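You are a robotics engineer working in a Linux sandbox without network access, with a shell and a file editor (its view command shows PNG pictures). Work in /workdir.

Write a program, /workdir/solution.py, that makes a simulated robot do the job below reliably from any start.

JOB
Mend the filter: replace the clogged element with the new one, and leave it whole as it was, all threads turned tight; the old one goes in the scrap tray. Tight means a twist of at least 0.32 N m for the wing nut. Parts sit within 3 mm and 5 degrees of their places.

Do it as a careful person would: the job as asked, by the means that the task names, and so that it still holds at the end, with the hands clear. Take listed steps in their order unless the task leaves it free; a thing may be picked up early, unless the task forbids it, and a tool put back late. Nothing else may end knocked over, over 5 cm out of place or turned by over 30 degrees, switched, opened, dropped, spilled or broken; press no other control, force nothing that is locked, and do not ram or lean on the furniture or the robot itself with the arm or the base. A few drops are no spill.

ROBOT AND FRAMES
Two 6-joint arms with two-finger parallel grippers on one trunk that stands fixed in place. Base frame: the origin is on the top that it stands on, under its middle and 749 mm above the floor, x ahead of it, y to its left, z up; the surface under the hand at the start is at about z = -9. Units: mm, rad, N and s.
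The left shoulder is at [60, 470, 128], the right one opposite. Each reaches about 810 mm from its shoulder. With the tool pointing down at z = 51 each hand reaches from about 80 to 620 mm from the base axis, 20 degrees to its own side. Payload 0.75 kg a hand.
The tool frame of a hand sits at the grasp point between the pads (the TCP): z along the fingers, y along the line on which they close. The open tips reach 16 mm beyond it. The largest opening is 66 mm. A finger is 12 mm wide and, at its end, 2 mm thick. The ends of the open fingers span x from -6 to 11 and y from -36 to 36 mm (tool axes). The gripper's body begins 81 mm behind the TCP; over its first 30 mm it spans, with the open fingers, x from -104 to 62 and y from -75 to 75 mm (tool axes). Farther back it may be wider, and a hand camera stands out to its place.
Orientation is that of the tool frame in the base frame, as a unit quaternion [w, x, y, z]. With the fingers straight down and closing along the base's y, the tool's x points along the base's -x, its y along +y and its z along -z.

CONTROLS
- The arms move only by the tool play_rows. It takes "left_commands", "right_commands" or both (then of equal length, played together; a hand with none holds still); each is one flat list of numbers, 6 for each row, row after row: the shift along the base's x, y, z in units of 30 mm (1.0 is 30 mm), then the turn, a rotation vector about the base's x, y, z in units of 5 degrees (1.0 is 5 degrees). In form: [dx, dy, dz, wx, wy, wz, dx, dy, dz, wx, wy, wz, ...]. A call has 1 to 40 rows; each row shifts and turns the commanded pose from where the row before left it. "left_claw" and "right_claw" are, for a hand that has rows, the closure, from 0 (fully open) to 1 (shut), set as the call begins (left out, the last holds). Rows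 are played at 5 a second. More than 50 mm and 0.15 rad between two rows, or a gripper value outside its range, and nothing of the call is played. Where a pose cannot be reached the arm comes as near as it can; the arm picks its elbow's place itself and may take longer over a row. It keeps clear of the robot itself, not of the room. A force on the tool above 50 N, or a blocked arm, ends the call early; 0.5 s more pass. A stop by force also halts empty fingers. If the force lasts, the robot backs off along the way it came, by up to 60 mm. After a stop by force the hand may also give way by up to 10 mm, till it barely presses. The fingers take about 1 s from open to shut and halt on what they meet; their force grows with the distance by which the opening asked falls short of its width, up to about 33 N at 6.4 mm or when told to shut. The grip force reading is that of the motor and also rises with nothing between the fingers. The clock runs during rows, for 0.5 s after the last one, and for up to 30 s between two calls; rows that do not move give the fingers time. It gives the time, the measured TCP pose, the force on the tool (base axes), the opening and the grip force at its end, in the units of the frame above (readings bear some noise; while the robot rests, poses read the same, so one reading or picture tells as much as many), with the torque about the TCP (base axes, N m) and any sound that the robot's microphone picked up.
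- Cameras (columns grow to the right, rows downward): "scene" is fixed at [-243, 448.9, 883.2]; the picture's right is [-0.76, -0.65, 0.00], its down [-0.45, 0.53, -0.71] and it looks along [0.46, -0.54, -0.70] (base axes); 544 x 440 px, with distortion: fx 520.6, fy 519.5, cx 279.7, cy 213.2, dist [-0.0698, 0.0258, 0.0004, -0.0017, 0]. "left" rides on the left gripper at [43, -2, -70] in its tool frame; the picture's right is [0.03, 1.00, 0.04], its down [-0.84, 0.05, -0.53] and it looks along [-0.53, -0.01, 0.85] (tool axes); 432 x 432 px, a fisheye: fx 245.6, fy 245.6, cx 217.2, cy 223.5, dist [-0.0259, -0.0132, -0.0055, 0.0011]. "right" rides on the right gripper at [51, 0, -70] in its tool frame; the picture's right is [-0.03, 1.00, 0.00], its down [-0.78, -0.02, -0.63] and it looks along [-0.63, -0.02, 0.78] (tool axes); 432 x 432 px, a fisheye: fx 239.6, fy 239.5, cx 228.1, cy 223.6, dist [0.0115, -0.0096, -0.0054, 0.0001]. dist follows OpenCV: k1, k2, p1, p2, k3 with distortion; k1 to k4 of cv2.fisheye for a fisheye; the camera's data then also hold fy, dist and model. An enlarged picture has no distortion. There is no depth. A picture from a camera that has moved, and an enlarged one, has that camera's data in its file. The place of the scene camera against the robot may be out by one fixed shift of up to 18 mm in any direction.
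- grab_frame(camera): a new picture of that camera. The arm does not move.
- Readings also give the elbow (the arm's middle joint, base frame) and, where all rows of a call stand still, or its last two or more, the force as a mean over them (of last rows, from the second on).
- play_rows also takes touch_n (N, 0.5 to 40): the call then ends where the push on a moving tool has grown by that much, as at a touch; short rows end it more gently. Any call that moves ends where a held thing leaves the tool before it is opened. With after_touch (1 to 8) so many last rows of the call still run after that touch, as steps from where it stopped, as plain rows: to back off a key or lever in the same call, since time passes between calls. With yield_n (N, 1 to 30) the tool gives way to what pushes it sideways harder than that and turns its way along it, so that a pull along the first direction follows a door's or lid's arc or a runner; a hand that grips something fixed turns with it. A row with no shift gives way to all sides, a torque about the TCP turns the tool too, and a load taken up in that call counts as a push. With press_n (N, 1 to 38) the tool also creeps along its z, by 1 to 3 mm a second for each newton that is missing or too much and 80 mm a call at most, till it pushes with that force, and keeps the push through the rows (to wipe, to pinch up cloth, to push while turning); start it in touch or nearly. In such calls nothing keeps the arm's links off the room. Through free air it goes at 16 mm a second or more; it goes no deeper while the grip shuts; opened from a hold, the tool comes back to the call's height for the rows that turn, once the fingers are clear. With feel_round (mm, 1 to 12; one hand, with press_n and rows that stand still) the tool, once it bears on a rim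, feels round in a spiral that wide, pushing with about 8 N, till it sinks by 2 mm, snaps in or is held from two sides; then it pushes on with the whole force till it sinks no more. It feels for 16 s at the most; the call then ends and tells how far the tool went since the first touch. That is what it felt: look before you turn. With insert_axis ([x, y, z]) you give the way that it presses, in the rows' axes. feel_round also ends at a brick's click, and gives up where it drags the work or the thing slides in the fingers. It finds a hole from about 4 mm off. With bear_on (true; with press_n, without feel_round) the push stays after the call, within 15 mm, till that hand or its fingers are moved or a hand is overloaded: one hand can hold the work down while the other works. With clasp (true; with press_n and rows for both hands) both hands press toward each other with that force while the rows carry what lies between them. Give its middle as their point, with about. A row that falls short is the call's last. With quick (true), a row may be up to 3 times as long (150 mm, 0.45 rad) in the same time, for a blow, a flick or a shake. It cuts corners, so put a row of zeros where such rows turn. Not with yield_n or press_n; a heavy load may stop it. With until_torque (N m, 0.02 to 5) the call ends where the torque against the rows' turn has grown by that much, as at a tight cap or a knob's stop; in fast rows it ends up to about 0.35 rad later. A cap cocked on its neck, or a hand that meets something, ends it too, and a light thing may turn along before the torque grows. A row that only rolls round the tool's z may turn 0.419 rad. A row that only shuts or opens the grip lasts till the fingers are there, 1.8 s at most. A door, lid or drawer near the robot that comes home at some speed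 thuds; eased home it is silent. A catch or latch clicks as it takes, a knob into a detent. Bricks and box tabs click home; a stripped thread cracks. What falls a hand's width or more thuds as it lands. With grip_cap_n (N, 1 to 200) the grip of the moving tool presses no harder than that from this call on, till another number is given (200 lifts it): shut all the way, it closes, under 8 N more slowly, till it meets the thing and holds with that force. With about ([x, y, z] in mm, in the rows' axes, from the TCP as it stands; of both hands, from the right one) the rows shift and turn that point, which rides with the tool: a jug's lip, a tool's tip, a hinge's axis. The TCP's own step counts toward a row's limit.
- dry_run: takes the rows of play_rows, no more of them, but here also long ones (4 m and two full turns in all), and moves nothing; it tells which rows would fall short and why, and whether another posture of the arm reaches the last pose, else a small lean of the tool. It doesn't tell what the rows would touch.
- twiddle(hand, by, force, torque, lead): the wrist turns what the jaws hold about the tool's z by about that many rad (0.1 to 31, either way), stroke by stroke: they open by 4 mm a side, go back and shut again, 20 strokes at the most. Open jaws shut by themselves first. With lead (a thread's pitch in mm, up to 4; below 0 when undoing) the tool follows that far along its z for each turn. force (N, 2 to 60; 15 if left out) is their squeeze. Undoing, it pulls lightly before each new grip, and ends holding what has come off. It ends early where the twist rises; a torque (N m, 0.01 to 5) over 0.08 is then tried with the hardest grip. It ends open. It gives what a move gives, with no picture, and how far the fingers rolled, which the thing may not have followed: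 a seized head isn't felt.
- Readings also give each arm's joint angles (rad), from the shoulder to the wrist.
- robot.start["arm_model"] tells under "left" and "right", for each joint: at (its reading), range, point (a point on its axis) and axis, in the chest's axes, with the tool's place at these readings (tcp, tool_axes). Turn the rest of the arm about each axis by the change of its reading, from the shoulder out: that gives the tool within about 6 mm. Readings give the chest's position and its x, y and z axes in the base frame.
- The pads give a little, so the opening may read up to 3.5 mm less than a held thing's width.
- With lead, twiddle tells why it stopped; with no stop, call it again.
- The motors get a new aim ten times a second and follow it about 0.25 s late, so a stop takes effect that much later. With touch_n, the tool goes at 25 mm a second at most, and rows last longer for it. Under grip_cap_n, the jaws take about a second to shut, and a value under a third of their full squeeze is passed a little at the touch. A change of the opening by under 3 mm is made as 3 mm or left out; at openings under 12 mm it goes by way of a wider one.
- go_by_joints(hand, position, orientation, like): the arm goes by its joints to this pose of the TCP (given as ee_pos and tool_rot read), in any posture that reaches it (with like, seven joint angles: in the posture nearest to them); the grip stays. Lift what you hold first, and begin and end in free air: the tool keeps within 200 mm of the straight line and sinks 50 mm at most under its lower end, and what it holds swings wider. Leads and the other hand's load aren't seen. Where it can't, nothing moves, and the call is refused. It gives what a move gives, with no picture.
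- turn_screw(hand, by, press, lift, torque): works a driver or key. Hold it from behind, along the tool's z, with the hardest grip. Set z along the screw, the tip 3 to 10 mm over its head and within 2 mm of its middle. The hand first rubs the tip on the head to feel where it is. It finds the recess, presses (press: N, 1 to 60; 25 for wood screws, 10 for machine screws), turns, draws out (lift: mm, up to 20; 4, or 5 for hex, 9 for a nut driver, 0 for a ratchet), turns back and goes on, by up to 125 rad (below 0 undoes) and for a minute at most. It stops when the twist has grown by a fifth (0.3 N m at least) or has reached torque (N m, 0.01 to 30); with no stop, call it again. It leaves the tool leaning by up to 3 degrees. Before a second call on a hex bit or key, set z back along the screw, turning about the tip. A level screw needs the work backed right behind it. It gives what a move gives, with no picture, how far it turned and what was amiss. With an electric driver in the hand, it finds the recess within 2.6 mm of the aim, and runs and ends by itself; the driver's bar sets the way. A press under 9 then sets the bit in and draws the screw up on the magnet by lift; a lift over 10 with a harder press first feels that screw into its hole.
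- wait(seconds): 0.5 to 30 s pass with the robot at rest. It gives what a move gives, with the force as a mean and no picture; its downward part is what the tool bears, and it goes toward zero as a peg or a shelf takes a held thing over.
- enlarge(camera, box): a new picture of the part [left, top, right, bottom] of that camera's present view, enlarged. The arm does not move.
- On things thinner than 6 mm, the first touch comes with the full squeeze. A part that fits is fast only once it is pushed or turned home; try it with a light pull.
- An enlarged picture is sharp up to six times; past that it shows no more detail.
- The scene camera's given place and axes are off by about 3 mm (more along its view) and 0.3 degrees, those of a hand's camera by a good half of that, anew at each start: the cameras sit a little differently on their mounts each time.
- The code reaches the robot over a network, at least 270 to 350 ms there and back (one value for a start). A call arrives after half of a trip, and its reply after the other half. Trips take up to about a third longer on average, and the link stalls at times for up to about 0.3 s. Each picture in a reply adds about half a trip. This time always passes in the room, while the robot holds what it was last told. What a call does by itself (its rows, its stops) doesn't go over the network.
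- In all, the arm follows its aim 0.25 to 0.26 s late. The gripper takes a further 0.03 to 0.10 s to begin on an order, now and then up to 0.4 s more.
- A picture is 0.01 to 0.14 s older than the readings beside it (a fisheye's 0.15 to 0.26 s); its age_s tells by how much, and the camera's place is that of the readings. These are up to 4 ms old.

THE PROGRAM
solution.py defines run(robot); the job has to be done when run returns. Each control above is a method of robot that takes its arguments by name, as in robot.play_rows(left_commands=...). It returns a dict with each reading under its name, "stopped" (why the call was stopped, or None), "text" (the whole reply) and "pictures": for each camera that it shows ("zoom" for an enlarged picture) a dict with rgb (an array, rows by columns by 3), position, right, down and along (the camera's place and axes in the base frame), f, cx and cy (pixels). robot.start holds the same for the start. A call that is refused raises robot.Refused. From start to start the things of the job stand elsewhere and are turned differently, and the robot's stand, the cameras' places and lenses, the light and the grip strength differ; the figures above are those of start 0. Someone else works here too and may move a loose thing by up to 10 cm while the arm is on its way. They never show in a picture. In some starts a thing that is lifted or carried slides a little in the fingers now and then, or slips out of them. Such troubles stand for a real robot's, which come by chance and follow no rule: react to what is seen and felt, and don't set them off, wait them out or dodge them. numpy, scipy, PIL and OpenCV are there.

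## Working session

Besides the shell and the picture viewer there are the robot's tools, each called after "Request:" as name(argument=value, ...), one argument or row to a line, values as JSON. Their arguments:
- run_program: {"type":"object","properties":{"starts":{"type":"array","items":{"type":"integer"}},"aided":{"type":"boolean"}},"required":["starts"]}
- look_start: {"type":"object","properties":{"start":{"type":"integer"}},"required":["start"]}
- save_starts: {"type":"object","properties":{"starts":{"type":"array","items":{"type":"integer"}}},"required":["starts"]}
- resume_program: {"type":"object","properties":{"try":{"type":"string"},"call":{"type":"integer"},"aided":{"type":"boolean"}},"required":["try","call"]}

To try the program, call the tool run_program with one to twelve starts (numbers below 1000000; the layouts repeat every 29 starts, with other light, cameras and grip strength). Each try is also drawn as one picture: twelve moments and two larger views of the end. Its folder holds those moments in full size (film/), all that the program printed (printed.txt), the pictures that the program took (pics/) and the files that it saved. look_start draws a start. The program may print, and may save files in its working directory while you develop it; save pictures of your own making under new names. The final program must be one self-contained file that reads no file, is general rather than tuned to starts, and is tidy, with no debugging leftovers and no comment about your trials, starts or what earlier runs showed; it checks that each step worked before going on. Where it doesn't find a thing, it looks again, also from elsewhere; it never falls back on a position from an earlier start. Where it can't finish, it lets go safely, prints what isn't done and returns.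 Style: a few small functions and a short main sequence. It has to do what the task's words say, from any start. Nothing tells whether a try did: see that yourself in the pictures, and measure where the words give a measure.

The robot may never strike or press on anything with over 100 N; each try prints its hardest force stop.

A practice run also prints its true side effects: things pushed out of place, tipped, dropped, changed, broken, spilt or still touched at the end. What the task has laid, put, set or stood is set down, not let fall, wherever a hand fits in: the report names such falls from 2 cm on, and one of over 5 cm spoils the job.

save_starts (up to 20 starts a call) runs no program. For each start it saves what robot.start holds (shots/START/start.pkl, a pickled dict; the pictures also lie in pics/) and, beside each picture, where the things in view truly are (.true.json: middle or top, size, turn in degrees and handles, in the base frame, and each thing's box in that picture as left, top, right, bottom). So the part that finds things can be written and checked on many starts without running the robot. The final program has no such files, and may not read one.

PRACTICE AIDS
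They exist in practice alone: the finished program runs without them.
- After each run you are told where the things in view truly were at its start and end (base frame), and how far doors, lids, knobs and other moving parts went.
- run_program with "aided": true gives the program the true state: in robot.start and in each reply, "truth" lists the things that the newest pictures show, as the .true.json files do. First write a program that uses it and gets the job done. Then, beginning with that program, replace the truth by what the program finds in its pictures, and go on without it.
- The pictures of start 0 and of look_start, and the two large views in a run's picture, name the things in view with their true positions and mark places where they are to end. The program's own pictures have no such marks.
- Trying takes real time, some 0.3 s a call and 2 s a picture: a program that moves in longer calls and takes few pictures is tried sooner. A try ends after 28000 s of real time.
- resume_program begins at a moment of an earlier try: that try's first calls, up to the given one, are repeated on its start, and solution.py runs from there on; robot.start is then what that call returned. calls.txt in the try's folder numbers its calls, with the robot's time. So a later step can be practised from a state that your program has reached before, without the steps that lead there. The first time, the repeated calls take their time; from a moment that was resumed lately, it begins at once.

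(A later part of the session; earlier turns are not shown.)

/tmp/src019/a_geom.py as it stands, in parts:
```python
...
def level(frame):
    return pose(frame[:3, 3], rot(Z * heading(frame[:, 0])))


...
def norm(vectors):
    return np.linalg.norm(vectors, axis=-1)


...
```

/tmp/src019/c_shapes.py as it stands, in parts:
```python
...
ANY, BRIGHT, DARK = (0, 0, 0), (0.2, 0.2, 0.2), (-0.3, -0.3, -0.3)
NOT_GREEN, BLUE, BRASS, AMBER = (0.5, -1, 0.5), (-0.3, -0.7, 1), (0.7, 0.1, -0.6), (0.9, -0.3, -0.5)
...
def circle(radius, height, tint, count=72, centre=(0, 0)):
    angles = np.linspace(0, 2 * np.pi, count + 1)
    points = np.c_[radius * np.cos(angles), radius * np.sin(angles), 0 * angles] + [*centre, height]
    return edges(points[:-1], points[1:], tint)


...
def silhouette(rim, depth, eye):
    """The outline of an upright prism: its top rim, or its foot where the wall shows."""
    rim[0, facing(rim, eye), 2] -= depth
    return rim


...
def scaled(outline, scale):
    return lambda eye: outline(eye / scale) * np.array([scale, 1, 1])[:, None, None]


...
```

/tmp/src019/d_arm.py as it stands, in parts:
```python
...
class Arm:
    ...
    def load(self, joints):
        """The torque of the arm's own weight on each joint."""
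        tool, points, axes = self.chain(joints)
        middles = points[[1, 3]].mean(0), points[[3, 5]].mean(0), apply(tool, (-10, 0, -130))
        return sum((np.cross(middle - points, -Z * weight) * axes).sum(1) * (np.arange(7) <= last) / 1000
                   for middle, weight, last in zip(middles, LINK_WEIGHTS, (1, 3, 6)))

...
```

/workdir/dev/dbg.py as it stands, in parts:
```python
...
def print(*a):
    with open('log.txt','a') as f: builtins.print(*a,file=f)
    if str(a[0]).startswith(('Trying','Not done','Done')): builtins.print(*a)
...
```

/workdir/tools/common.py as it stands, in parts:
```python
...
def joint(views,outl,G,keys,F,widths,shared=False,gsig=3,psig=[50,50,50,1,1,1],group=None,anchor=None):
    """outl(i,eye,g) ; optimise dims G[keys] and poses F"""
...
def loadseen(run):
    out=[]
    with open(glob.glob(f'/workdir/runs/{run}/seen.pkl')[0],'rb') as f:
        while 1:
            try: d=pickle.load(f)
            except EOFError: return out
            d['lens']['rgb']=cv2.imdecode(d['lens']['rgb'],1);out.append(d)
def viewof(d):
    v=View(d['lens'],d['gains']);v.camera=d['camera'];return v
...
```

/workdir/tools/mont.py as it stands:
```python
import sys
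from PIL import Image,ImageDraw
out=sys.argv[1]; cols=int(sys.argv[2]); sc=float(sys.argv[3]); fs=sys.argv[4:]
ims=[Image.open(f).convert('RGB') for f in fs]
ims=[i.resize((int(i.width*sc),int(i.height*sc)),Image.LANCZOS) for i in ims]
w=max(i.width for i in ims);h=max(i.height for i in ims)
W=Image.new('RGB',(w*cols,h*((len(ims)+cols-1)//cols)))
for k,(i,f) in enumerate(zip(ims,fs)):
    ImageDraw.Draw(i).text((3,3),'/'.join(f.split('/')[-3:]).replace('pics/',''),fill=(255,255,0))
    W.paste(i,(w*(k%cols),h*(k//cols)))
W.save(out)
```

```bash
cd /workdir && cat tools/seen.py tools/slides.py tools/mv.py; cat runs/019_start2/log.txt | cut -c1-190 | sed -n 1,260p
```

```text
from common import *
S=loadseen(sys.argv[1]);ims=[]
OUT={'w':nut_outline,'c':cover_outline,'s':ring_outline,'o':old_outline,'n':new_outline}
for i in map(int,sys.argv[4:]):
    d=S[i];v=viewof(d);fr=d['frame']
    P=scaled(OUT[d['name'][0]],d['scale'])(apply(inv(fr),v.camera[:3,3]))[0];px=v.project(apply(fr,P));z=np.zeros(len(px))
    v.dbg=px,0*px,z,z+1,z
    ims.append(draw(v,float(sys.argv[3]),f"{i} {d['name']} {d['share']:.2f}"))
montage(ims,int(sys.argv[2]))
from common import *
np.set_printoptions(precision=1)
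n=0
for f in sorted(sum([glob.glob(f'/workdir/runs/{p}*/seen.pkl') for p in sys.argv[1:]],[])):
    run=f.split('/')[-2]
    for i,d in enumerate(loadseen(run)):
        if d['tilt']:
            n+=1
            a,b=inv(d['tool'])@d['guess'],inv(d['tool'])@d['frame']
            dv=(b-a)[:3,3];ang=np.degrees(np.cross(a[:3,2],b[:3,2]))
            if norm(dv)>2.2 or norm(ang)>2.5 or d['share']<.62: print(run,i,d['name'],'%.2f'%d['share'],dv,ang,d['width'])
        elif .4<d['share']<.66: print('   low',run,i,d['name'],'%.2f'%d['share'],(d['frame']-d['guess'])[:3,3])
print(n)
from common import *
np.set_printoptions(precision=1,suppress=True,linewidth=220)
M=loadmoves(sys.argv[1]);a,b=map(float,sys.argv[2:4]);J=[0,1,3,4,5,6]
f=lambda v:'['+' '.join('%4.0f'%x for x in v)+']'
g=lambda v:'['+' '.join('%5.1f'%x for x in v)+']'
for m in M:
    if a<=m['t']<=b:
        print('%4.0f'%m['t'],'/'.join(n[:6] for n in m['names'][:3] if n!='move').ljust(14)[:14],g(m['tool'][:3,3]),'err',g((m['tool']-m['target'])[:3,3]) if m['target'] is not None else ' '*19,'lag',f(1000*(m['aim']-m['q']+SAG*m['load'])[J]),'b',f(1000*m['bias'][J]),'F',f(m['F']),m['w'])
cal [303.2 -62.1  -9.6] [61.1  0.9]
    see0 new element 0.94 d [-1.1  0.3 -2.4] seat [  55.7 -182.6  -40.4] tilt [0.6 0.6] hand [-150.    34.3  343.7]
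search new element [ 358.9 -244.7  -12. ] 0.9373991050720215 0.75
plan wing nut right lean 0.00 cost 0.00 [303.2 -62.1 130.2] [ 135.  -140.    -9.6]
plan wing nut right lean 0.00 cost 0.00 [303.2 -62.1 130.2] [303.2 -62.1 130.2]
    see1 wing nut 0.89 d [-0.4 -1.1  0.8] seat [-0.4 -1.1  0.8] tilt [0.3 0.2] hand [ 1.1 -6.  52.4]
  off t106 [-1.9  1.2 17.2] q7 -1.64 lag -0.011 Fz 0.2 T -0.16 w 18.4
    see2 wing nut 0.91 d [-0.2 -0.1  1. ] seat [-0.7 -1.3  1.9] tilt [0.4 0.3] hand [-2.6 -0.7 16.6]
  off t126 [-2.6  1.6 16.5] q7 -1.64 lag -0.005 Fz -0.5 T -0.11 w 18.5
    see3 wing nut 0.90 d [0.1 0.  0.6] seat [-0.6 -1.3  2.5] tilt [0.3 0.2] hand [-3.2 -0.6 15.8]
  off t148 [-2.5  1.9 17.5] q7 -1.63 lag -0.011 Fz 6.3 T -0.19 w 18.4
    see4 wing nut 0.88 d [0.  0.2 0.7] seat [-0.5 -1.   3.3] tilt [0.3 0.2] hand [-3.3  0.2 17.3]
  off t171 [-2.7  1.7 18.4] q7 -1.64 lag -0.011 Fz 1.3 T -0.17 w 18.3
    see5 wing nut 0.90 d [ 0.  -0.   0.7] seat [-0.5 -1.1  3.9] tilt [0.4 0.3] hand [-3.1 -0.1 19.9]
  off t193 [-1.7  1.  16.5] q7 -1.64 lag -0.009 Fz 1.7 T -0.12 w 18.4
    see6 wing nut 0.88 d [-0.6 -0.   0.7] seat [-1.1 -1.1  4.6] tilt [0.6 0.2] hand [-2.2 -0.  17.5]
  off t216 [-1.5  1.  16.2] q7 -1.65 lag -0.008 Fz -0.2 T -0.12 w 18.5
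    see7 wing nut 0.87 d [0.1 0.4 0.4] seat [-1.  -0.6  5. ] tilt [0.4 0.1] hand [-2.1  0.6 15. ]
  off t235 [-1.9  1.1 16.5] q7 -1.65 lag -0.012 Fz 4.6 T -0.16 w 18.4
    see8 wing nut 0.87 d [ 0.5 -0.4  0.8] seat [-0.5 -1.1  5.9] tilt [0.3 0.1] hand [-2.   0.7 16.3]
  off t254 [-3.3  2.  14.5] q7 -1.65 lag -0.008 Fz -0.6 T -0.15 w 18.5
    see9 wing nut 0.78 d [-0.2 -0.2  0.4] seat [-0.7 -1.2  6.3] tilt [0.3 0.2] hand [-3.8 -0.7 13.7]
  off t274 [-2.3  1.5 15.3] q7 -1.65 lag -0.004 Fz 0.8 T -0.16 w 18.4
    see10 wing nut 0.82 d [0.2 0.1 0.7] seat [-0.5 -1.1  7. ] tilt [0.3 0.1] hand [-1.9  0.4 14.6]
  off t296 [-2.4  1.5 16.2] q7 -1.64 lag -0.010 Fz 0.0 T -0.16 w 18.5
    see11 wing nut 0.84 d [-0.3 -0.1  0.6] seat [-0.8 -1.2  7.7] tilt [0.4 0.1] hand [-2.6  0.9 14.8]
  off t318 [-1.9  1.2 16.8] q7 -1.64 lag -0.010 Fz 0.9 T -0.13 w 18.4
    see12 wing nut 0.82 d [0.1 0.  0.9] seat [-0.7 -1.1  8.6] tilt [0.5 0.3] hand [-2.3  2.2 14.6]
  off t341 [-2.8  2.  16. ] q7 -1.65 lag -0.008 Fz 0.5 T -0.13 w 18.5
    see13 wing nut 0.84 d [0.  0.  0.7] seat [-0.7 -1.1  9.3] tilt [0.6 0.3] hand [-2.7 -1.  15.6]
  off t363 [-2.1  1.4 16.7] q7 -1.64 lag -0.010 Fz -0.5 T -0.12 w 18.4
    hold 0.76 0.79
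    see14 wing nut 0.76 d [-0.2  0.3 -0.5] seat [-1.6 -0.4 18.8] tilt [0.4 0.1] hand [ 1.9  0.  16.5]
    hold 0.70 0.70
    see15 wing nut 0.70 d [ 0.   0.2 -0.3] seat [-169.   -78.   -69.5] tilt [0.2 0.1] hand [ 1.6  0.  16.8]
    hold 0.70 0.70
    see16 wing nut 0.70 d [ 0.  -0.   0.1] seat [-168.9  -78.8  -83.4] tilt [0.  0.1] hand [ 1.7  0.  16.8]
    lower 20.5/2/0 14.6/2/0 9.4/3/0 6.5/2/0 3.7/3/0 1.7/7/0 1.6/12/0
    see17 wing nut 0.90 d [-2.1 -0.8 -1.2] seat [-167.1  -78.  -139. ] tilt [0.1 0.2] hand [ 3.6  3.2 57.9]
plan cover right lean 0.00 cost 0.00 [303.2 -62.1 116.9] [ 215.  -265.    -9.6]
    see18 cover 0.95 d [-0.5 -0.5 -0.3] seat [-0.5 -0.5 -0.3] tilt [ 0.  -0.1] hand [ 4.5  0.9 91.8]
    see19 cover 0.97 d [-0.3  0.1  0.4] seat [-0.7 -0.4  0.1] tilt [-0. -0.] hand [ 3.3 -0.4 37.2]
    lower 10.4/2/0 7.7/2/0 5.8/4/0 3.8/1/1 1.8/2/1 0.5/3/1
  shut t442 [-0.  -0.   1.3] q7 -0.04 lag -0.006 Fz -0.4 T 0.01 w 59.0
    hold 0.95 0.96
    see20 cover 0.95 d [0.5 0.6 0.2] seat [ -87.3 -203.1  -58.5] tilt [-0.1 -0.2] hand [ 2.6 -0.  21.3]
    hold 0.93 0.93
    see21 cover 0.93 d [-0. -0.  0.] seat [ -87.4 -202.2  -70.1] tilt [-0.1 -0.2] hand [ 2.7 -0.  21.3]
    lower 21.9/3/0 14.9/2/0 10.0/4/0 6.7/2/0 4.2/2/0 2.5/10/0 1.9/15/0
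    see22 cover 0.94 d [ 0.2 -0.9  0.3] seat [ -88.5 -202.4 -124.2] tilt [0.2 0.1] hand [ 2.5 -0.5 46.2]
plan sight ring right lean 0.00 cost 0.00 [303.2 -62.1  89.5] [ 310.  -395.    -9.6]
    see23 sight ring 0.75 d [-0.4 -0.4 -1.3] seat [-0.4 -0.4 -1.3] tilt [ 0. -0.] hand [  4.2   0.4 100.7]
    see24 sight ring 0.77 d [-0.6 -0.1  0.4] seat [-1.  -0.5 -0.9] tilt [0.  0.2] hand [ 3.2  0.5 51.6]
    lower 11.4/3/0 10.7/2/1 7.6/2/2 7.6/1/2 3.2/2/3 2.3/0/2 0.5/1/3
  shut t526 [-0.5  0.1  0.5] q7 -0.04 lag -0.010 Fz 1.5 T -0.03 w 59.5
    hold 0.88 0.88
    see25 sight ring 0.88 d [0.2 0.5 0.2] seat [   4.5 -333.   -30.5] tilt [-0.1  0.1] hand [ 3.   0.  27.9]
    hold 0.87 0.87
    see26 sight ring 0.87 d [-0. -0. -0.] seat [   6.  -333.4  -43.3] tilt [0.1 0. ] hand [ 3.   0.  27.9]
    lower 20.6/3/0 14.3/4/0 9.3/2/0 5.8/2/0 3.8/3/0 0.7/4/0 0.2/10/0
    see27 sight ring 0.95 d [-0.5  0.8 -0.6] seat [   6.9 -333.3  -99.6] tilt [0.2 0.2] hand [ 6.   1.7 61.1]
tray [355. 204.] [127. 180.]
plan old element left lean 0.40 cost 0.40 [303.2 -62.1  28.4] [355.  203.6  -5.6]
    see28 old element 0.88 d [-1.1  0.5 -0.4] seat [-1.1  0.5 -0.4] tilt [ 0.3 -0.1] hand [ 44.7  -0.7 118.1]
    see29 old element 0.86 d [-0.4  0.2  0.3] seat [-1.5  0.7 -0.1] tilt [ 0.2 -0.1] hand [31.2  0.5 79.3]
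    lower 19.9/4/0 13.3/2/0 12.1/3/0 5.6/3/1 4.6/2/0 4.8/3/1 -1.8/1/2
  shut t611 [ 0.7 -0.7 -0.9] q7 -0.00 lag -0.007 Fz 1.2 T 0.03 w 60.0
TEXT 613.9 left stopped in row 8 (left hand): the held thing left the tool; the commanded pose is now the measured one
Trying again: stopped in row 8 (left hand): the held thing left the tool; the commanded pose is now the measured one
    see30 old element 0.83 d [-0.8  0.7 -1.2] seat [-0.8  0.7 -1.2] tilt [-0.   0.2] hand [  0.   -0.9 178.7]
tray [354. 204.] [126. 179.]
plan old element left lean 0.40 cost 0.40 [302.4 -61.4  27.2] [354.4 204.5  -5.6]
    see31 old element 0.90 d [-0.5  0.8  1. ] seat [-1.3  1.5 -0.1] tilt [ 0.2 -0.1] hand [ 42.6  -2.5 111.6]
    see32 old element 0.55 d [-0.5 -3.5 -2.2] seat [-1.8 -2.  -2.3] tilt [0.7 1.4] hand [29.4 -2.8 86. ]
    lower 15.1/4/2 10.6/4/2 5.5/0/2 1.5/2/2 1.1/3/1 1.1/4/2 -1.0/1/2
  shut t684 [ 0.9 -1.5 -1. ] q7 -0.01 lag -0.002 Fz 4.5 T -0.03 w 60.0
    hold 0.49 0.59
    see33 old element 0.59 d [ 2.2 -1.4 -3. ] seat [ 52.3 264.8  30.1] tilt [-1.8  1.4] hand [19.3  0.1 54.9]
    hold 0.61 0.48
    see34 old element 0.61 d [ 0.1  0.2 -0. ] seat [ 51.8 267.2  22.4] tilt [ 0.2 -0.2] hand [19.4  0.3 54.9]
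    lower 1.2/2/1 0.8/2/0 0.6/3/1 0.6/3/2 0.4/8/3 0.5/6/4 0.4/9/5
    see35 old element 0.96 d [-3.  3.  0.] seat [ 52.4 265.1 -33.1] tilt [ 0.4 -0.1] hand [39.  -1.9 89.3]
tray [356. 204.] [126. 180.]
plan new element right lean 0.00 cost 0.00 [ 358.9 -244.7  -12. ] [303.2 -62.1  28.4]
    see36 new element 0.95 d [-2.4  2.4  1.3] seat [  53.3 -180.2  -39. ] tilt [0.  0.2] hand [  4.1   3.2 124.7]
    see37 new element 0.97 d [-0.4  0.5  0.1] seat [  52.9 -179.7  -38.9] tilt [-0.1  0.2] hand [ 4.9  2.3 86.4]
    lower 15.5/4/0 10.8/4/0 6.9/1/0 4.2/4/0 1.7/1/0 1.1/2/0 -1.1/3/1
  shut t780 [-0.6  0.1 -1.1] q7 -0.05 lag -0.005 Fz 0.4 T -0.05 w 60.1
    hold 0.94 0.94
    see38 new element 0.94 d [-0.7 -0.2  0.6] seat [ -0.4   0.6 134.1] tilt [0.3 0.2] hand [ 3.6 -0.1 54.4]
    hold 0.93 0.92
    see39 new element 0.93 d [-0.1 -0.   0. ] seat [ -0.3   0.1 123.4] tilt [0.1 0.1] hand [ 3.7 -0.1 54.4]
    lower 13.9/2/4 10.9/2/4 7.7/2/4 4.8/-3/4 1.9/1/4 -0.1/4/4 -0.1/8/4
  slip t847 [-0.8  0.3 -0.1] q7 -0.04 lag -0.005 Fz 8.1 T 0.04 w 60.0
    see40 new element 0.85 d [ 0.4 -0.8 -0.2] seat [-0.3  0.  -0.4] tilt [0.2 0.4] hand [ 5.3 -0.5 93.4]
plan sight ring right lean 0.00 cost 0.00 [ 310.1 -395.4  -10. ] [303.2 -62.1  89.5]
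    see41 sight ring 0.95 d [-0.1 -0.7 -0. ] seat [   6.8 -334.   -99.6] tilt [0.3 0.3] hand [ 3.3 -2.1 97.6]
    see42 sight ring 0.96 d [-0.1  0.6  0.3] seat [   6.7 -333.4  -99.3] tilt [0.3 0.3] hand [ 2.7 -0.1 50.6]
    lower 15.9/4/0 10.9/3/0 7.6/3/0 4.8/4/0 2.7/3/0 -0.2/3/0
  shut t885 [1.1 0.5 0.7] q7 -0.03 lag -0.013 Fz 0.4 T 0.07 w 59.3
    hold 0.60 0.29
    see43 sight ring 0.60 d [0.2 0.6 0.3] seat [ 1.3  1.2 81.2] tilt [-0.3  0.1] hand [ 4.  -0.  27.9]
    hold 0.62 0.44
    see44 sight ring 0.62 d [ 0. -0. -0.] seat [-0.1  0.1 63.1] tilt [-0.  -0.1] hand [ 4.  -0.  27.9]
    lower 11.3/2/1 8.8/3/2 6.8/2/2 1.8/2/2 -0.6/-1/1 -0.8/8/1 -0.9/11/2
  slip t946 [-0.5  0.6 -0.9] q7 -0.04 lag -0.014 Fz 10.9 T -0.05 w 59.3
    see45 sight ring 0.89 d [-0.  -1.6 -0.7] seat [-0.   0.2 -1.1] tilt [-0.1  0.1] hand [ 5.2 -0.7 57.6]
plan cover right lean 0.00 cost 0.00 [ 214.6 -264.5   -7.2] [303.2 -62.1 116.9]
    see46 cover 0.87 d [ 0.5 -0.6 -0.4] seat [ -88.1 -203.  -124.5] tilt [0.1 0.1] hand [ 2.1 -1.9 88.3]
    see47 cover 0.93 d [-0.4  1.   0.5] seat [ -88.5 -202.1 -124. ] tilt [0.2 0.2] hand [ 3.5  1.6 38.5]
    lower 10.8/2/0 7.2/4/0 4.7/1/0 1.5/3/0 -0.9/1/0
  shut t982 [-0.2  0.1 -0.1] q7 -0.04 lag -0.002 Fz 0.7 T -0.08 w 59.0
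TEXT 991.5 right stopped in row 15 (right hand): the held thing left the tool; the commanded pose is now the measured one
Trying again: stopped in row 15 (right hand): the held thing left the tool; the commanded pose is now the measured one
    see48 cover 0.07 d [-0.1  4.3  2.7] seat [-0.1  4.3  2.7] tilt [-0.  0.] hand [-4.3  3.2 86. ]
    see49 cover 0.96 d [ 0.5 13.1  2.8] seat [-157.7   90.2 -123.7] tilt [ 0.4 -0.2] hand [-113.2  378.3  335.8]
search cover [145.5  28.1  -6.7] 0.9583333333333334 1.0
plan cover right lean 0.00 cost 0.00 [145.5  28.1  -6.7] [303.2 -62.1 116.9]
    see50 cover 0.85 d [-4.1  2.3  2.7] seat [-161.8   92.5 -120.9] tilt [-0.2 -0.2] hand [ 1.9  3.6 89.5]
    see51 cover 0.94 d [-0.7 -0.5  0.6] seat [-162.5   91.9 -120.3] tilt [ 0.  -0.4] hand [ 2.1  0.3 38.2]
    lower 11.2/2/0 9.1/1/0 5.7/3/1 2.6/-1/1 0.0/3/0
  shut t1043 [-0.  -0.9 -0.3] q7 -0.04 lag 0.001 Fz 2.3 T -0.03 w 59.1
    hold 0.91 0.97
    see52 cover 0.91 d [-0.1 -0.  -0.1] seat [ 0.1 -1.  45.6] tilt [-0.4 -0.7] hand [ 2.6  0.2 20. ]
    hold 0.96 0.96
    see53 cover 0.96 d [ 0.   0.  -0.1] seat [ 0.4  0.3 34.1] tilt [-0.2 -0.4] hand [ 2.6  0.2 20.2]
    lower 6.7/3/0 5.4/3/0 1.7/2/0 0.1/4/0 -0.2/8/0 -0.2/8/1 -0.2/12/2
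  slip t1076 [-0.1  0.  -0.2] q7 -0.04 lag 0.000 Fz 11.8 T -0.02 w 59.0
    see54 cover 0.94 d [0.4 0.9 0. ] seat [ 0.4 -0.2  0. ] tilt [-0.2 -0.1] hand [-0.   0.7 42.8]
plan wing nut right lean 0.00 cost 0.00 [ 136.1 -140.1   -8.8] [303.2 -62.1 138.6]
    see55 wing nut 0.91 d [ 0.3  0.3 -1.2] seat [-166.8  -77.7 -140.2] tilt [-0.1  0.2] hand [ 1.9 -0.8 88.2]
    see56 wing nut 0.87 d [-0.5  0.2  1.1] seat [-167.3  -77.5 -139.1] tilt [0.3 0.2] hand [ 1.6  1.1 47.7]
    lower 24.1/3/0 18.7/2/0 12.5/3/0 8.0/3/0 4.0/3/0 1.3/2/0 0.3/3/0
  shut t1119 [-0.5  0.2 -0.3] q7 -0.33 lag 0.000 Fz 1.3 T 0.04 w 18.6
    hold 0.79 0.79
    see57 wing nut 0.79 d [-0.6  0.2 -0.1] seat [ 0.2  0.9 33.5] tilt [0.2 0.1] hand [ 1.9  0.1 17.8]
    hold 0.78 0.78
    see58 wing nut 0.78 d [ 0.  -0.1  0.1] seat [-0.3 -0.1 21.5] tilt [0.1 0.1] hand [ 1.9  0.1 17.8]
    lower 8.4/2/0 3.8/2/0 1.2/4/0 1.1/10/0
  slip t1144 [-0.9 -0.1  1.1] q7 -0.04 lag -0.003 Fz 9.8 T -0.13 w 18.6
    see59 wing nut 0.97 d [-0.5 -0.1 -0.7] seat [-0.6 -0.4  9.2] tilt [0.3 0. ] hand [ 3.1  0.6 54.4]
plan wing nut right lean 0.00 cost 0.00 [302.6 -62.5 139.5] [303.2 -62.1 130.2]
    see60 wing nut 0.82 d [-1.  -0.2 -0.4] seat [-1.6 -0.6  8.8] tilt [ 0.3 -0.1] hand [-1.4  0.4 50.6]
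  on t1196 [ 1.3 -0.5 13.9] q7 1.55 lag 0.012 Fz 3.7 T 0.1 w 18.5
    see61 wing nut 0.88 d [-0.   0.   0.3] seat [-1.6 -0.6  9.2] tilt [0.2 0.3] hand [-0.2  0.  13.3]
  on t1245 [ 1.9 -1.3 15.3] q7 1.56 lag 0.005 Fz -0.2 T 0.14 w 18.5
    see62 wing nut 0.88 d [-0.2  0.2 -0.7] seat [-1.8 -0.4  8.4] tilt [0.2 0.3] hand [-2.5  0.1 16.7]
  on t1272 [ 2.3 -1.5 16.3] q7 1.56 lag 0.003 Fz 0.0 T 0.15 w 18.5
    see63 wing nut 0.88 d [ 0.2 -0.2 -0.7] seat [-1.6 -0.6  7.7] tilt [0.1 0.5] hand [-2.8  0.6 16.2]
  on t1297 [ 1.5 -0.9 15.4] q7 1.56 lag 0.009 Fz -0.2 T 0.12 w 18.5
    see64 wing nut 0.87 d [ 0.2  0.2 -0.6] seat [-1.4 -0.5  7.1] tilt [0.  0.3] hand [-1.6 -1.  14. ]
  on t1323 [ 1.9 -1.5 14.8] q7 1.56 lag 0.004 Fz 0.5 T 0.14 w 18.5
    see65 wing nut 0.86 d [-0.2 -0.1 -0.5] seat [-1.5 -0.6  6.6] tilt [0.1 0.4] hand [-2.8  0.6 14.5]
  on t1349 [ 2.2 -1.5 14.3] q7 1.55 lag 0.008 Fz 0.1 T 0.15 w 18.5
    see66 wing nut 0.86 d [ 0.   0.  -0.7] seat [-1.5 -0.6  5.9] tilt [0.1 0.4] hand [-2.9  0.6 12.9]
  on t1374 [ 2.1 -1.1 14.5] q7 1.55 lag 0.005 Fz -0.3 T 0.12 w 18.4
    see67 wing nut 0.86 d [-0.4 -0.3 -0.8] seat [-1.9 -0.9  5.2] tilt [0.2 0.6] hand [-2.  0. 16.]
  on t1398 [ 2.2 -1.1 14.9] q7 1.56 lag 0.005 Fz -0.9 T 0.15 w 18.4
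    see68 wing nut 0.87 d [ 0.5  0.7 -0.7] seat [-1.4 -0.2  4.4] tilt [-0.   0.4] hand [-1.4 -0.4 15.9]
  on t1426 [ 2.  -1.7 13.9] q7 1.55 lag 0.009 Fz 0.0 T 0.14 w 18.5
    see69 wing nut 0.84 d [-0.1 -0.5 -0.4] seat [-1.5 -0.7  4.1] tilt [0.1 0.5] hand [-3.7 -0.7 11.3]
  on t1451 [ 2.3 -1.4 14.6] q7 1.56 lag 0.005 Fz 0.9 T 0.13 w 18.5
    see70 wing nut 0.85 d [-0.3 -0.1 -0.7] seat [-1.7 -0.8  3.4] tilt [0.  0.5] hand [-3.3  1.  12.9]
  on t1476 [ 1.7 -0.9 15.9] q7 1.56 lag 0.011 Fz 0.5 T 0.18 w 18.5
    see71 wing nut 0.88 d [ 0.1  0.2 -0.6] seat [-1.6 -0.7  2.7] tilt [0.1 0.4] hand [-3.1  0.7 17. ]
  on t1499 [ 1.7 -1.2 15.2] q7 1.56 lag 0.007 Fz 0.4 T 0.18 w 18.5
    see72 wing nut 0.89 d [-0.1  0.1 -0.7] seat [-1.7 -0.6  2. ] tilt [0.1 0.5] hand [-3.2 -0.3 17.4]
  on t1554 [ 2.5 -1.5 16.3] q7 1.55 lag 0.011 Fz 0.3 T 0.12 w 18.5
    see73 wing nut 0.88 d [ 0.2  0.3 -0.7] seat [-1.4 -0.3  1.3] tilt [0.1 0.3] hand [-2.7  0.6 18.6]
  on t1604 [ 1.3 -1.2 16.8] q7 1.56 lag 0.009 Fz 2.7 T 0.14 w 18.5
    see74 wing nut 0.90 d [-0.1  0.  -0.8] seat [-1.5 -0.3  0.5] tilt [0.2 0.4] hand [-2.   1.2 18.1]
  tight t1639 [301.9 -62.7 148.2] q7 0.33 lag 0.016 Fz 0.5 T 0.3 w 18.5
  tight t1641 [301.8 -62.8 148.2] q7 0.36 lag 0.018 Fz 1.1 T 0.3 w 18.6
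  tight t1650 [300.8 -63.4 148.1] q7 0.64 lag 0.023 Fz 0.6 T 0.31 w 18.4
  tight t1651 [300.8 -63.2 148.1] q7 0.68 lag 0.024 Fz -0.5 T 0.33 w 18.4
  tight t1652 [300.7 -63.3 148.1] q7 0.73 lag 0.017 Fz 0.0 T 0.29 w 18.1
  tight t1660 [301.  -63.  148.1] q7 0.97 lag 0.014 Fz 0.1 T 0.33 w 18.5
  tight t1661 [301.1 -62.9 148.1] q7 1.00 lag 0.020 Fz -0.5 T 0.37 w 18.5
  tight t1662 [301.1 -62.9 148.1] q7 1.05 lag 0.016 Fz 0.5 T 0.39 w 18.5
  tight t1664 [301.2 -62.9 148.1] q7 1.09 lag 0.017 Fz 3.3 T 0.42 w 18.5
  tight t1665 [301.2 -62.9 148.1] q7 1.13 lag 0.017 Fz 2.6 T 0.44 w 18.5
  tight t1666 [301.2 -62.8 148.1] q7 1.16 lag 0.019 Fz 4.1 T 0.42 w 18.5
  tight t1668 [301.3 -62.8 148. ] q7 1.20 lag 0.018 Fz 2.8 T 0.45 w 18.5
  tight t1669 [301.3 -62.8 148.1] q7 1.24 lag 0.026 Fz 3.9 T 0.7 w 18.6
  tight t1670 [301.7 -63.  148.2] q7 1.27 lag 0.028 Fz 4.1 T 0.77 w 19.2
  tight t1672 [302.1 -63.3 148.2] q7 1.31 lag 0.034 Fz 4.2 T 0.75 w 19.7
  tight t1673 [302.3 -63.6 148. ] q7 1.34 lag 0.040 Fz 1.7 T 0.93 w 20.1
  on t1673 [ 0.6 -1.2 17.3] q7 1.34 lag 0.040 Fz 1.7 T 0.93 w 20.1
    see75 wing nut 0.89 d [ 1.2 -0.8 -0.6] seat [-0.3 -1.1 -0.1] tilt [0.4 0.3] hand [ 0.   1.3 56.1]
Done
```

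View /workdir/start0/pics/000_scene.png

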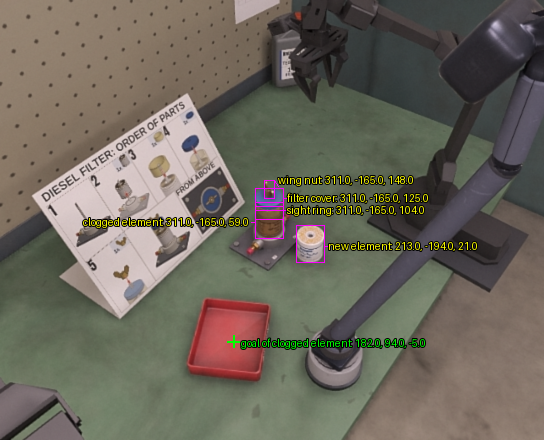

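```bash
cd /workdir && grep -H "Trying" runs/019_*/printed.txt | cut -c1-150; grep -h "^search" runs/019_*/log.txt runs/017_*/log.txt | cut -c1-100; ls runs/019_start0 runs/019_start0/film; ls runs/019_start0/pics | grep -v zoom | grep png | tr '\n' ' '
```

```text
runs/019_start10/printed.txt:Trying again: stopped in row 8 (left hand): the held thing left the tool; the commanded pose is now the measured one
runs/019_start16/printed.txt:Trying again: the new element does not go onto the stud
runs/019_start2/printed.txt:Trying again: stopped in row 8 (left hand): the held thing left the tool; the commanded pose is now the measured one
runs/019_start2/printed.txt:Trying again: stopped in row 15 (right hand): the held thing left the tool; the commanded pose is now the measured one
runs/019_start7/printed.txt:Trying again: the new element is not where it was expected
runs/019_start8/printed.txt:Trying again: stopped in row 8 (right hand): the held thing left the tool; the commanded pose is now the measured one
runs/019_start9/printed.txt:Trying again: the new element is not where it was expected
search new element [ 209.4 -191.5  -12.4] 0.928 0.5
search new element [ 421.5 -238.4    4.3] 0.9718358384238349 0.8194444444444444
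search new element [ 138.7 -175.3   -7.2] 0.9010324280575452 0.09722222222222222
search new element [  47.8 -213.6    0.8] 0.9365079365079365 0.4166666666666667
search new element [ 151.  -270.5   -3.6] 0.9838709677419355 0.3055555555555556
search new element [ 358.9 -244.7  -12. ] 0.9373991050720215 0.75
search cover [145.5  28.1  -6.7] 0.9583333333333334 1.0
search new element [ 191.5 -192.6   -0.2] 0.9 0.625
search new element [ 190.9 -136.9   -3.1] 0.9519206050842528 0.9027777777777778
search new element [  38.  -258.5   -5.8] 0.9800796812749004 0.3888888888888889
search new element [ 153.5 -163.5    3.4] 0.9282868525896414 0.8472222222222222
search new element [ 110.2 -231.     2.5] 0.944 0.8888888888888888
search new element [  82.2 -124.5   -5. ] 0.9241429151050629 0.7777777777777778
search new element [ 125.6 -163.9   -2.1] 0.9337381755828857 0.8194444444444444
search new element [ 181.  -222.5   -2.3] 0.9153225806451613 0.7083333333333334
search new element [ 151.1 -270.5   -4.3] 0.9473684210526315 0.2916666666666667
search new element [ 359.5 -243.1  -12.7] 0.8312283219504603 0.7361111111111112
search new element [235.8 -30.   -8.1] 0.8375634517766497 0.6805555555555556
search new element [ 204.4 -310.9   -4.6] 0.9398907103825137 0.9444444444444444
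runs/019_start0:
calls.txt
film
film.png
log.txt
moves.pkl
pics
printed.txt
seen.pkl
solution.py

runs/019_start0/film:
00_0s.png
01_42s.png
02_92s.png
03_147s.png
04_207s.png
05_287s.png
06_441s.png
07_613s.png
08_756s.png
09_892s.png
10_1102s.png
11_1259s.png
000_left.png 000_right.png 000_scene.png 047_right.png 051_right.png 160_right.png 203_right.png 246_left.png 296_left.png 
```

Request:
save_starts(
  starts=[900001,900002,900003,900004,900005,900006,900007,900008,900009,900010,900011,900012,900013,900014,900015,900016,900017,900018,900019,900020],
)

```text
shots/900001: start.pkl, pics/000_scene.true.json, pics/000_right.true.json, pics/000_left.true.json
shots/900002: start.pkl, pics/000_scene.true.json, pics/000_right.true.json, pics/000_left.true.json
shots/900003: start.pkl, pics/000_scene.true.json, pics/000_right.true.json, pics/000_left.true.json
shots/900004: start.pkl, pics/000_scene.true.json, pics/000_right.true.json, pics/000_left.true.json
shots/900005: start.pkl, pics/000_scene.true.json, pics/000_right.true.json, pics/000_left.true.json
shots/900006: start.pkl, pics/000_scene.true.json, pics/000_right.true.json, pics/000_left.true.json
shots/900007: start.pkl, pics/000_scene.true.json, pics/000_right.true.json, pics/000_left.true.json
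shots/900008: start.pkl, pics/000_scene.true.json, pics/000_right.true.json, pics/000_left.true.json
shots/900009: start.pkl, pics/000_scene.true.json, pics/000_right.true.json, pics/000_left.true.json
shots/900010: start.pkl, pics/000_scene.true.json, pics/000_right.true.json, pics/000_left.true.json
shots/900011: start.pkl, pics/000_scene.true.json, pics/000_right.true.json, pics/000_left.true.json
shots/900012: start.pkl, pics/000_scene.true.json, pics/000_right.true.json, pics/000_left.true.json
shots/900013: start.pkl, pics/000_scene.true.json, pics/000_right.true.json, pics/000_left.true.json
shots/900014: start.pkl, pics/000_scene.true.json, pics/000_right.true.json, pics/000_left.true.json
shots/900015: start.pkl, pics/000_scene.true.json, pics/000_right.true.json, pics/000_left.true.json
shots/900016: start.pkl, pics/000_scene.true.json, pics/000_right.true.json, pics/000_left.true.json
shots/900017: start.pkl, pics/000_scene.true.json, pics/000_right.true.json, pics/000_left.true.json
shots/900018: start.pkl, pics/000_scene.true.json, pics/000_right.true.json, pics/000_left.true.json
shots/900019: start.pkl, pics/000_scene.true.json, pics/000_right.true.json, pics/000_left.true.json
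shots/900020: start.pkl, pics/000_scene.true.json, pics/000_right.true.json, pics/000_left.true.json
```

```bash
cd /workdir && cat shots/900001/pics/000_scene.true.json | head -c 1200; echo; cat > tools/order.py <<'E'
import json,glob,collections
c=collections.Counter()
for d in sorted(glob.glob('/workdir/shots/*')):
    T={}
    for f in glob.glob(d+'/pics/*.true.json'):
        j=json.load(open(f))
        for t in (j if isinstance(j,list) else j['things']): T[t['name']]=t
    key=[k for k in ('middle','top')]
    z=lambda t:(t.get('middle') or t.get('top'))[2]
    c[tuple(sorted([n for n in T if 'goal' not in n],key=lambda n:z(T[n])))]+=1
for k,v in c.items(): print(v,k)
E
python3 tools/order.py; for s in 7 9; do ls runs/019_start$s/film; done; python3 tools/mont.py v/m.png 6 0.5 runs/019_start7/film/*.png runs/019_start9/film/*.png
```

```text
{"time_s": 0.0, "things": [{"name": "new element", "centre": [171.0, -258.0, 22.0], "size": [57.0, 57.0, 57.0], "yaw": -16.0, "tilt": 0, "foot_top_z": [-6.0, 51.0], "box": [312, 225, 337, 258]}, {"name": "sight ring", "centre": [223.0, -97.0, 99.0], "size": [57.0, 57.0, 25.0], "yaw": -87.0, "tilt": 0, "foot_top_z": [86.0, 111.0], "box": [241, 222, 267, 238]}, {"name": "filter cover", "centre": [223.0, -97.0, 118.0], "size": [57.0, 57.0, 14.0], "yaw": -87.0, "tilt": 0, "foot_top_z": [111.0, 125.0], "box": [241, 211, 267, 228]}, {"name": "wing nut", "centre": [223.0, -97.0, 137.0], "size": [43.0, 19.0, 24.0], "yaw": -87.0, "tilt": 0, "foot_top_z": [125.0, 149.0], "box": [246, 204, 263, 218]}, {"name": "clogged element", "centre": [223.0, -97.0, 57.0], "size": [57.0, 57.0, 57.0], "yaw": -87.0, "tilt": 0, "foot_top_z": [29.0, 86.0], "box": [242, 226, 267, 259]}, {"name": "scrap tray", "top": [101.0, 195.0, -2.0], "size": [148.0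, 133.0], "yaw": -124.0}, {"name": "leaflet", "centre": [498.0, -178.0, 125.0], "size": [416.0, 191.0, 263.0], "yaw": -69.0, "tilt": 0, "foot_top_z": [-6.0, 256.0], "box": [142, 87, 293, 252]}, {"name": "diesel filter box", "centre": [579.0, 442.0, 27.0], "size":
00_0s.png
01_51s.png
02_102s.png
03_166s.png
04_264s.png
05_420s.png
06_643s.png
07_788s.png
08_970s.png
09_1194s.png
10_1469s.png
11_1791s.png
00_0s.png
01_44s.png
02_98s.png
03_154s.png
04_250s.png
05_353s.png
06_546s.png
07_733s.png
08_902s.png
09_1054s.png
10_1297s.png
11_1439s.pngTraceback (most recent call last):
  File "/workdir/tools/order.py", line 10, in <module>
    c[tuple(sorted([n for n in T if 'goal' not in n],key=lambda n:z(T[n])))]+=1
            ~~~~~~^^^^^^^^^^^^^^^^^^^^^^^^^^^^^^^^^^^^^^^^^^^^^^^^^^^^^^^^
  File "/workdir/tools/order.py", line 10, in <lambda>
    c[tuple(sorted([n for n in T if 'goal' not in n],key=lambda n:z(T[n])))]+=1
                                                                  ~^^^^^^
  File "/workdir/tools/order.py", line 9, in <lambda>
    z=lambda t:(t.get('middle') or t.get('top'))[2]
               ~~~~~~~~~~~~~~~~~~~~~~~~~~~~~~~~~^^^
TypeError: 'NoneType' object is not subscriptable
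```

View /workdir/v/m.png

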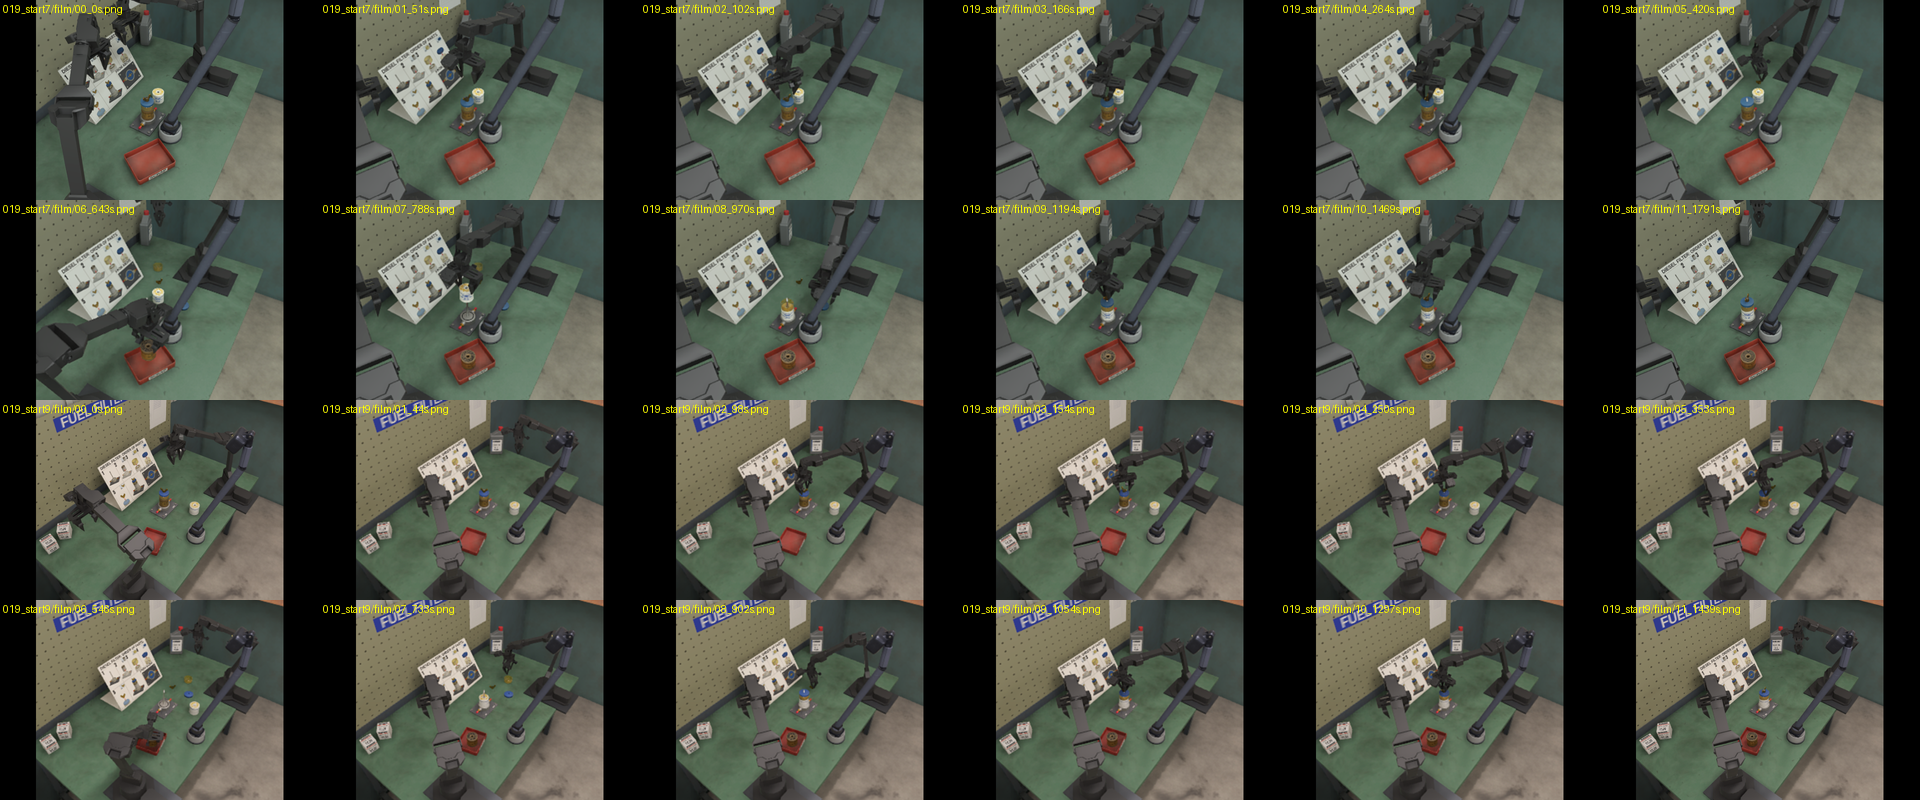

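```bash
cd /workdir && cat > tools/order.py <<'E'
import json,glob,collections
c=collections.Counter();names=collections.Counter()
for d in sorted(glob.glob('/workdir/shots/*')):
    T={}
    for f in glob.glob(d+'/pics/*.true.json'):
        for t in json.load(open(f))['things']: T[t['name']]=t
    names.update(T.keys())
    P=[n for n in T if n in('new element','sight ring','filter cover','wing nut','clogged element')]
    c[tuple(sorted(P,key=lambda n:T[n]['centre'][2]))+(max(T[n]['tilt'] for n in P),)]+=1
    if int(d.split('/')[-1])>1000: print(d[-6:],T['clogged element']['centre'],T['clogged element']['size'],T['new element']['centre'],T['new element']['size'],T['scrap tray']['top'],T['scrap tray']['size'])
for k,v in c.items(): print(v,k)
print(names)
E
python3 tools/order.py; cd tools; python3 seen.py 019_start2 4 1 18 19 20 47 50 51 52 54
```

```text
900001 [223.0, -97.0, 57.0] [57.0, 57.0, 57.0] [171.0, -258.0, 22.0] [57.0, 57.0, 57.0] [101.0, 195.0, -2.0] [148.0, 133.0]
900002 [235.0, -138.0, 65.0] [59.0, 59.0, 59.0] [155.0, -274.0, 28.0] [59.0, 59.0, 59.0] [209.0, 155.0, 3.0] [161.0, 132.0]Traceback (most recent call last):
  File "/workdir/tools/order.py", line 10, in <module>
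    if int(d.split('/')[-1])>1000: print(d[-6:],T['clogged element']['centre'],T['clogged element']['size'],T['new element']['centre'],T['new element']['size'],T['scrap tray']['top'],T['scrap tray']['size'])
                                                                                                                                                                ~~~~~~~~~~~~~~~^^^^^^^
KeyError: 'top'
```

View /workdir/v/m.png

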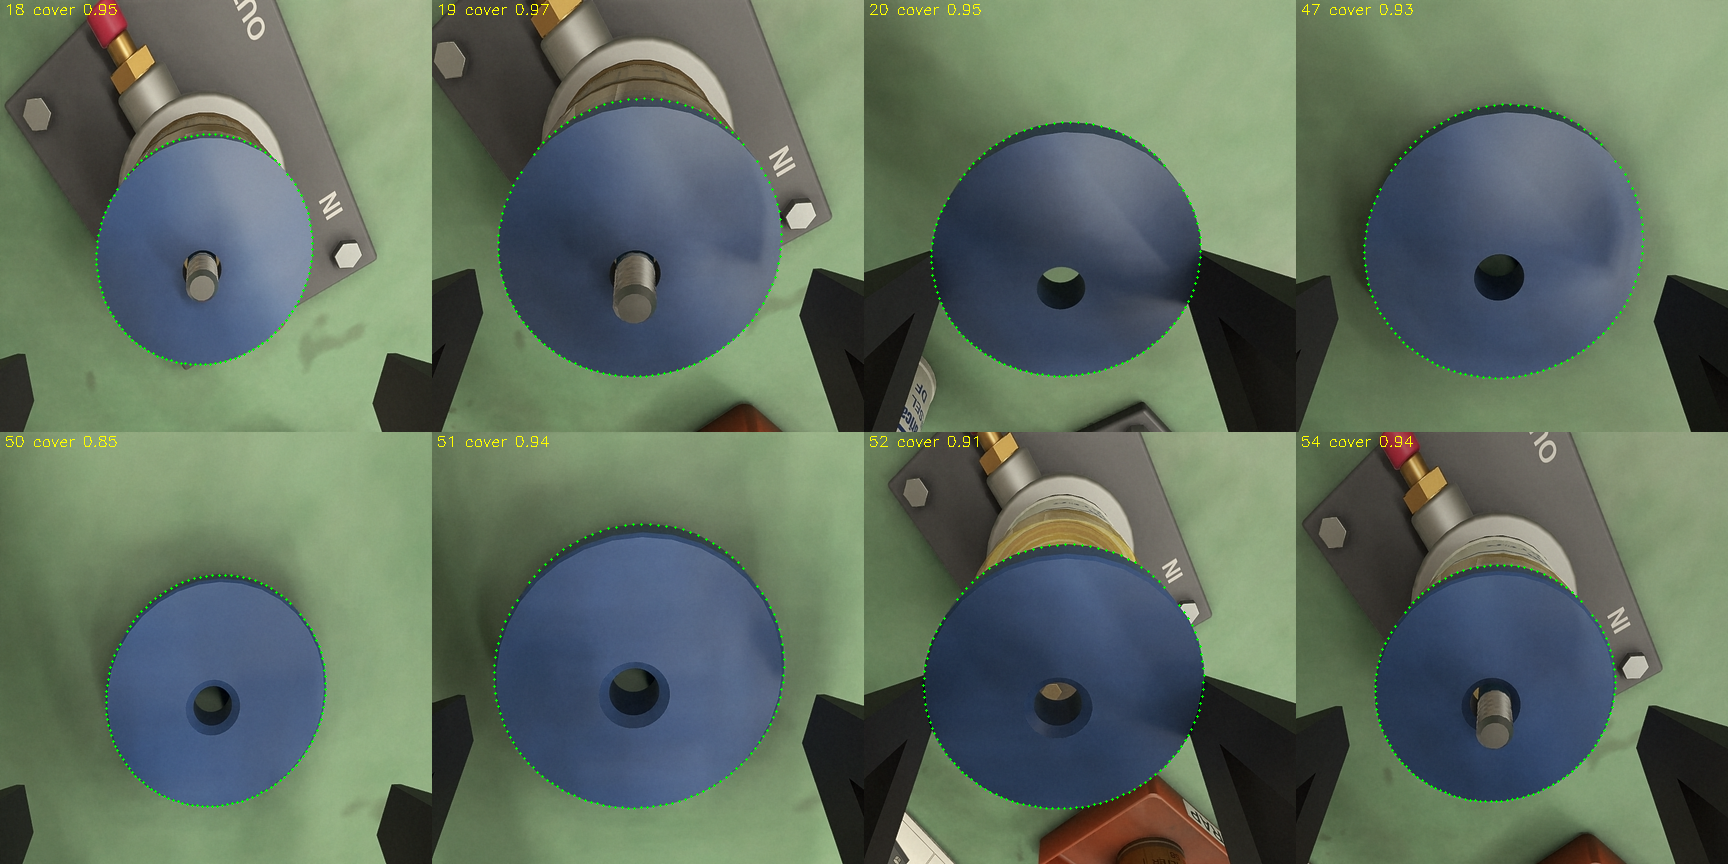

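```bash
cd /workdir && sed -i '/^    if int(d.split/d' tools/order.py && python3 tools/order.py; cd tools; cat > cov2.py <<'E'
from common import *
D=[]
for f in sorted(glob.glob('/workdir/runs/019*/seen.pkl')):
    run=f.split('/')[-2]
    for i,d in enumerate(loadseen(run)):
        if d['name']=='cover' and d['share']>.8 and not(run=='019_start2' and i>47) and norm((d['frame']-d['seat'])[:2,3])>30 and not d['tilt']: D.append(d)
print(len(D));D=D[::2]
G=dict(rim=8.9,hr=5.1,hz=13.)
def outl(i,eye,g): return scaled(lambda e:np.hstack([silhouette(circle(29,g['rim'],BLUE,120),g['rim'],e),circle(g['hr'],g['hz'],DARK,60)]),D[i]['scale'])(eye)
V=[viewof(d) for d in D];F=[d['frame'] for d in D]
joint(V,outl,G,list(G),F,[6,4,3,2,1.5,1.5],psig=[5,5,5,.001,.001,1],anchor=[level(f) for f in F])
E
python3 cov2.py
```

```text
60 ('new element', 'clogged element', 'sight ring', 'filter cover', 'wing nut', 0)
Counter({'new element': 60, 'sight ring': 60, 'filter cover': 60, 'wing nut': 60, 'clogged element': 60, 'scrap tray': 60, 'leaflet': 57, 'diesel filter box': 23, 'test oil bottle': 1})
33
median px 0.136 {'rim': 8.87, 'hr': 5.1, 'hz': 12.99}
```

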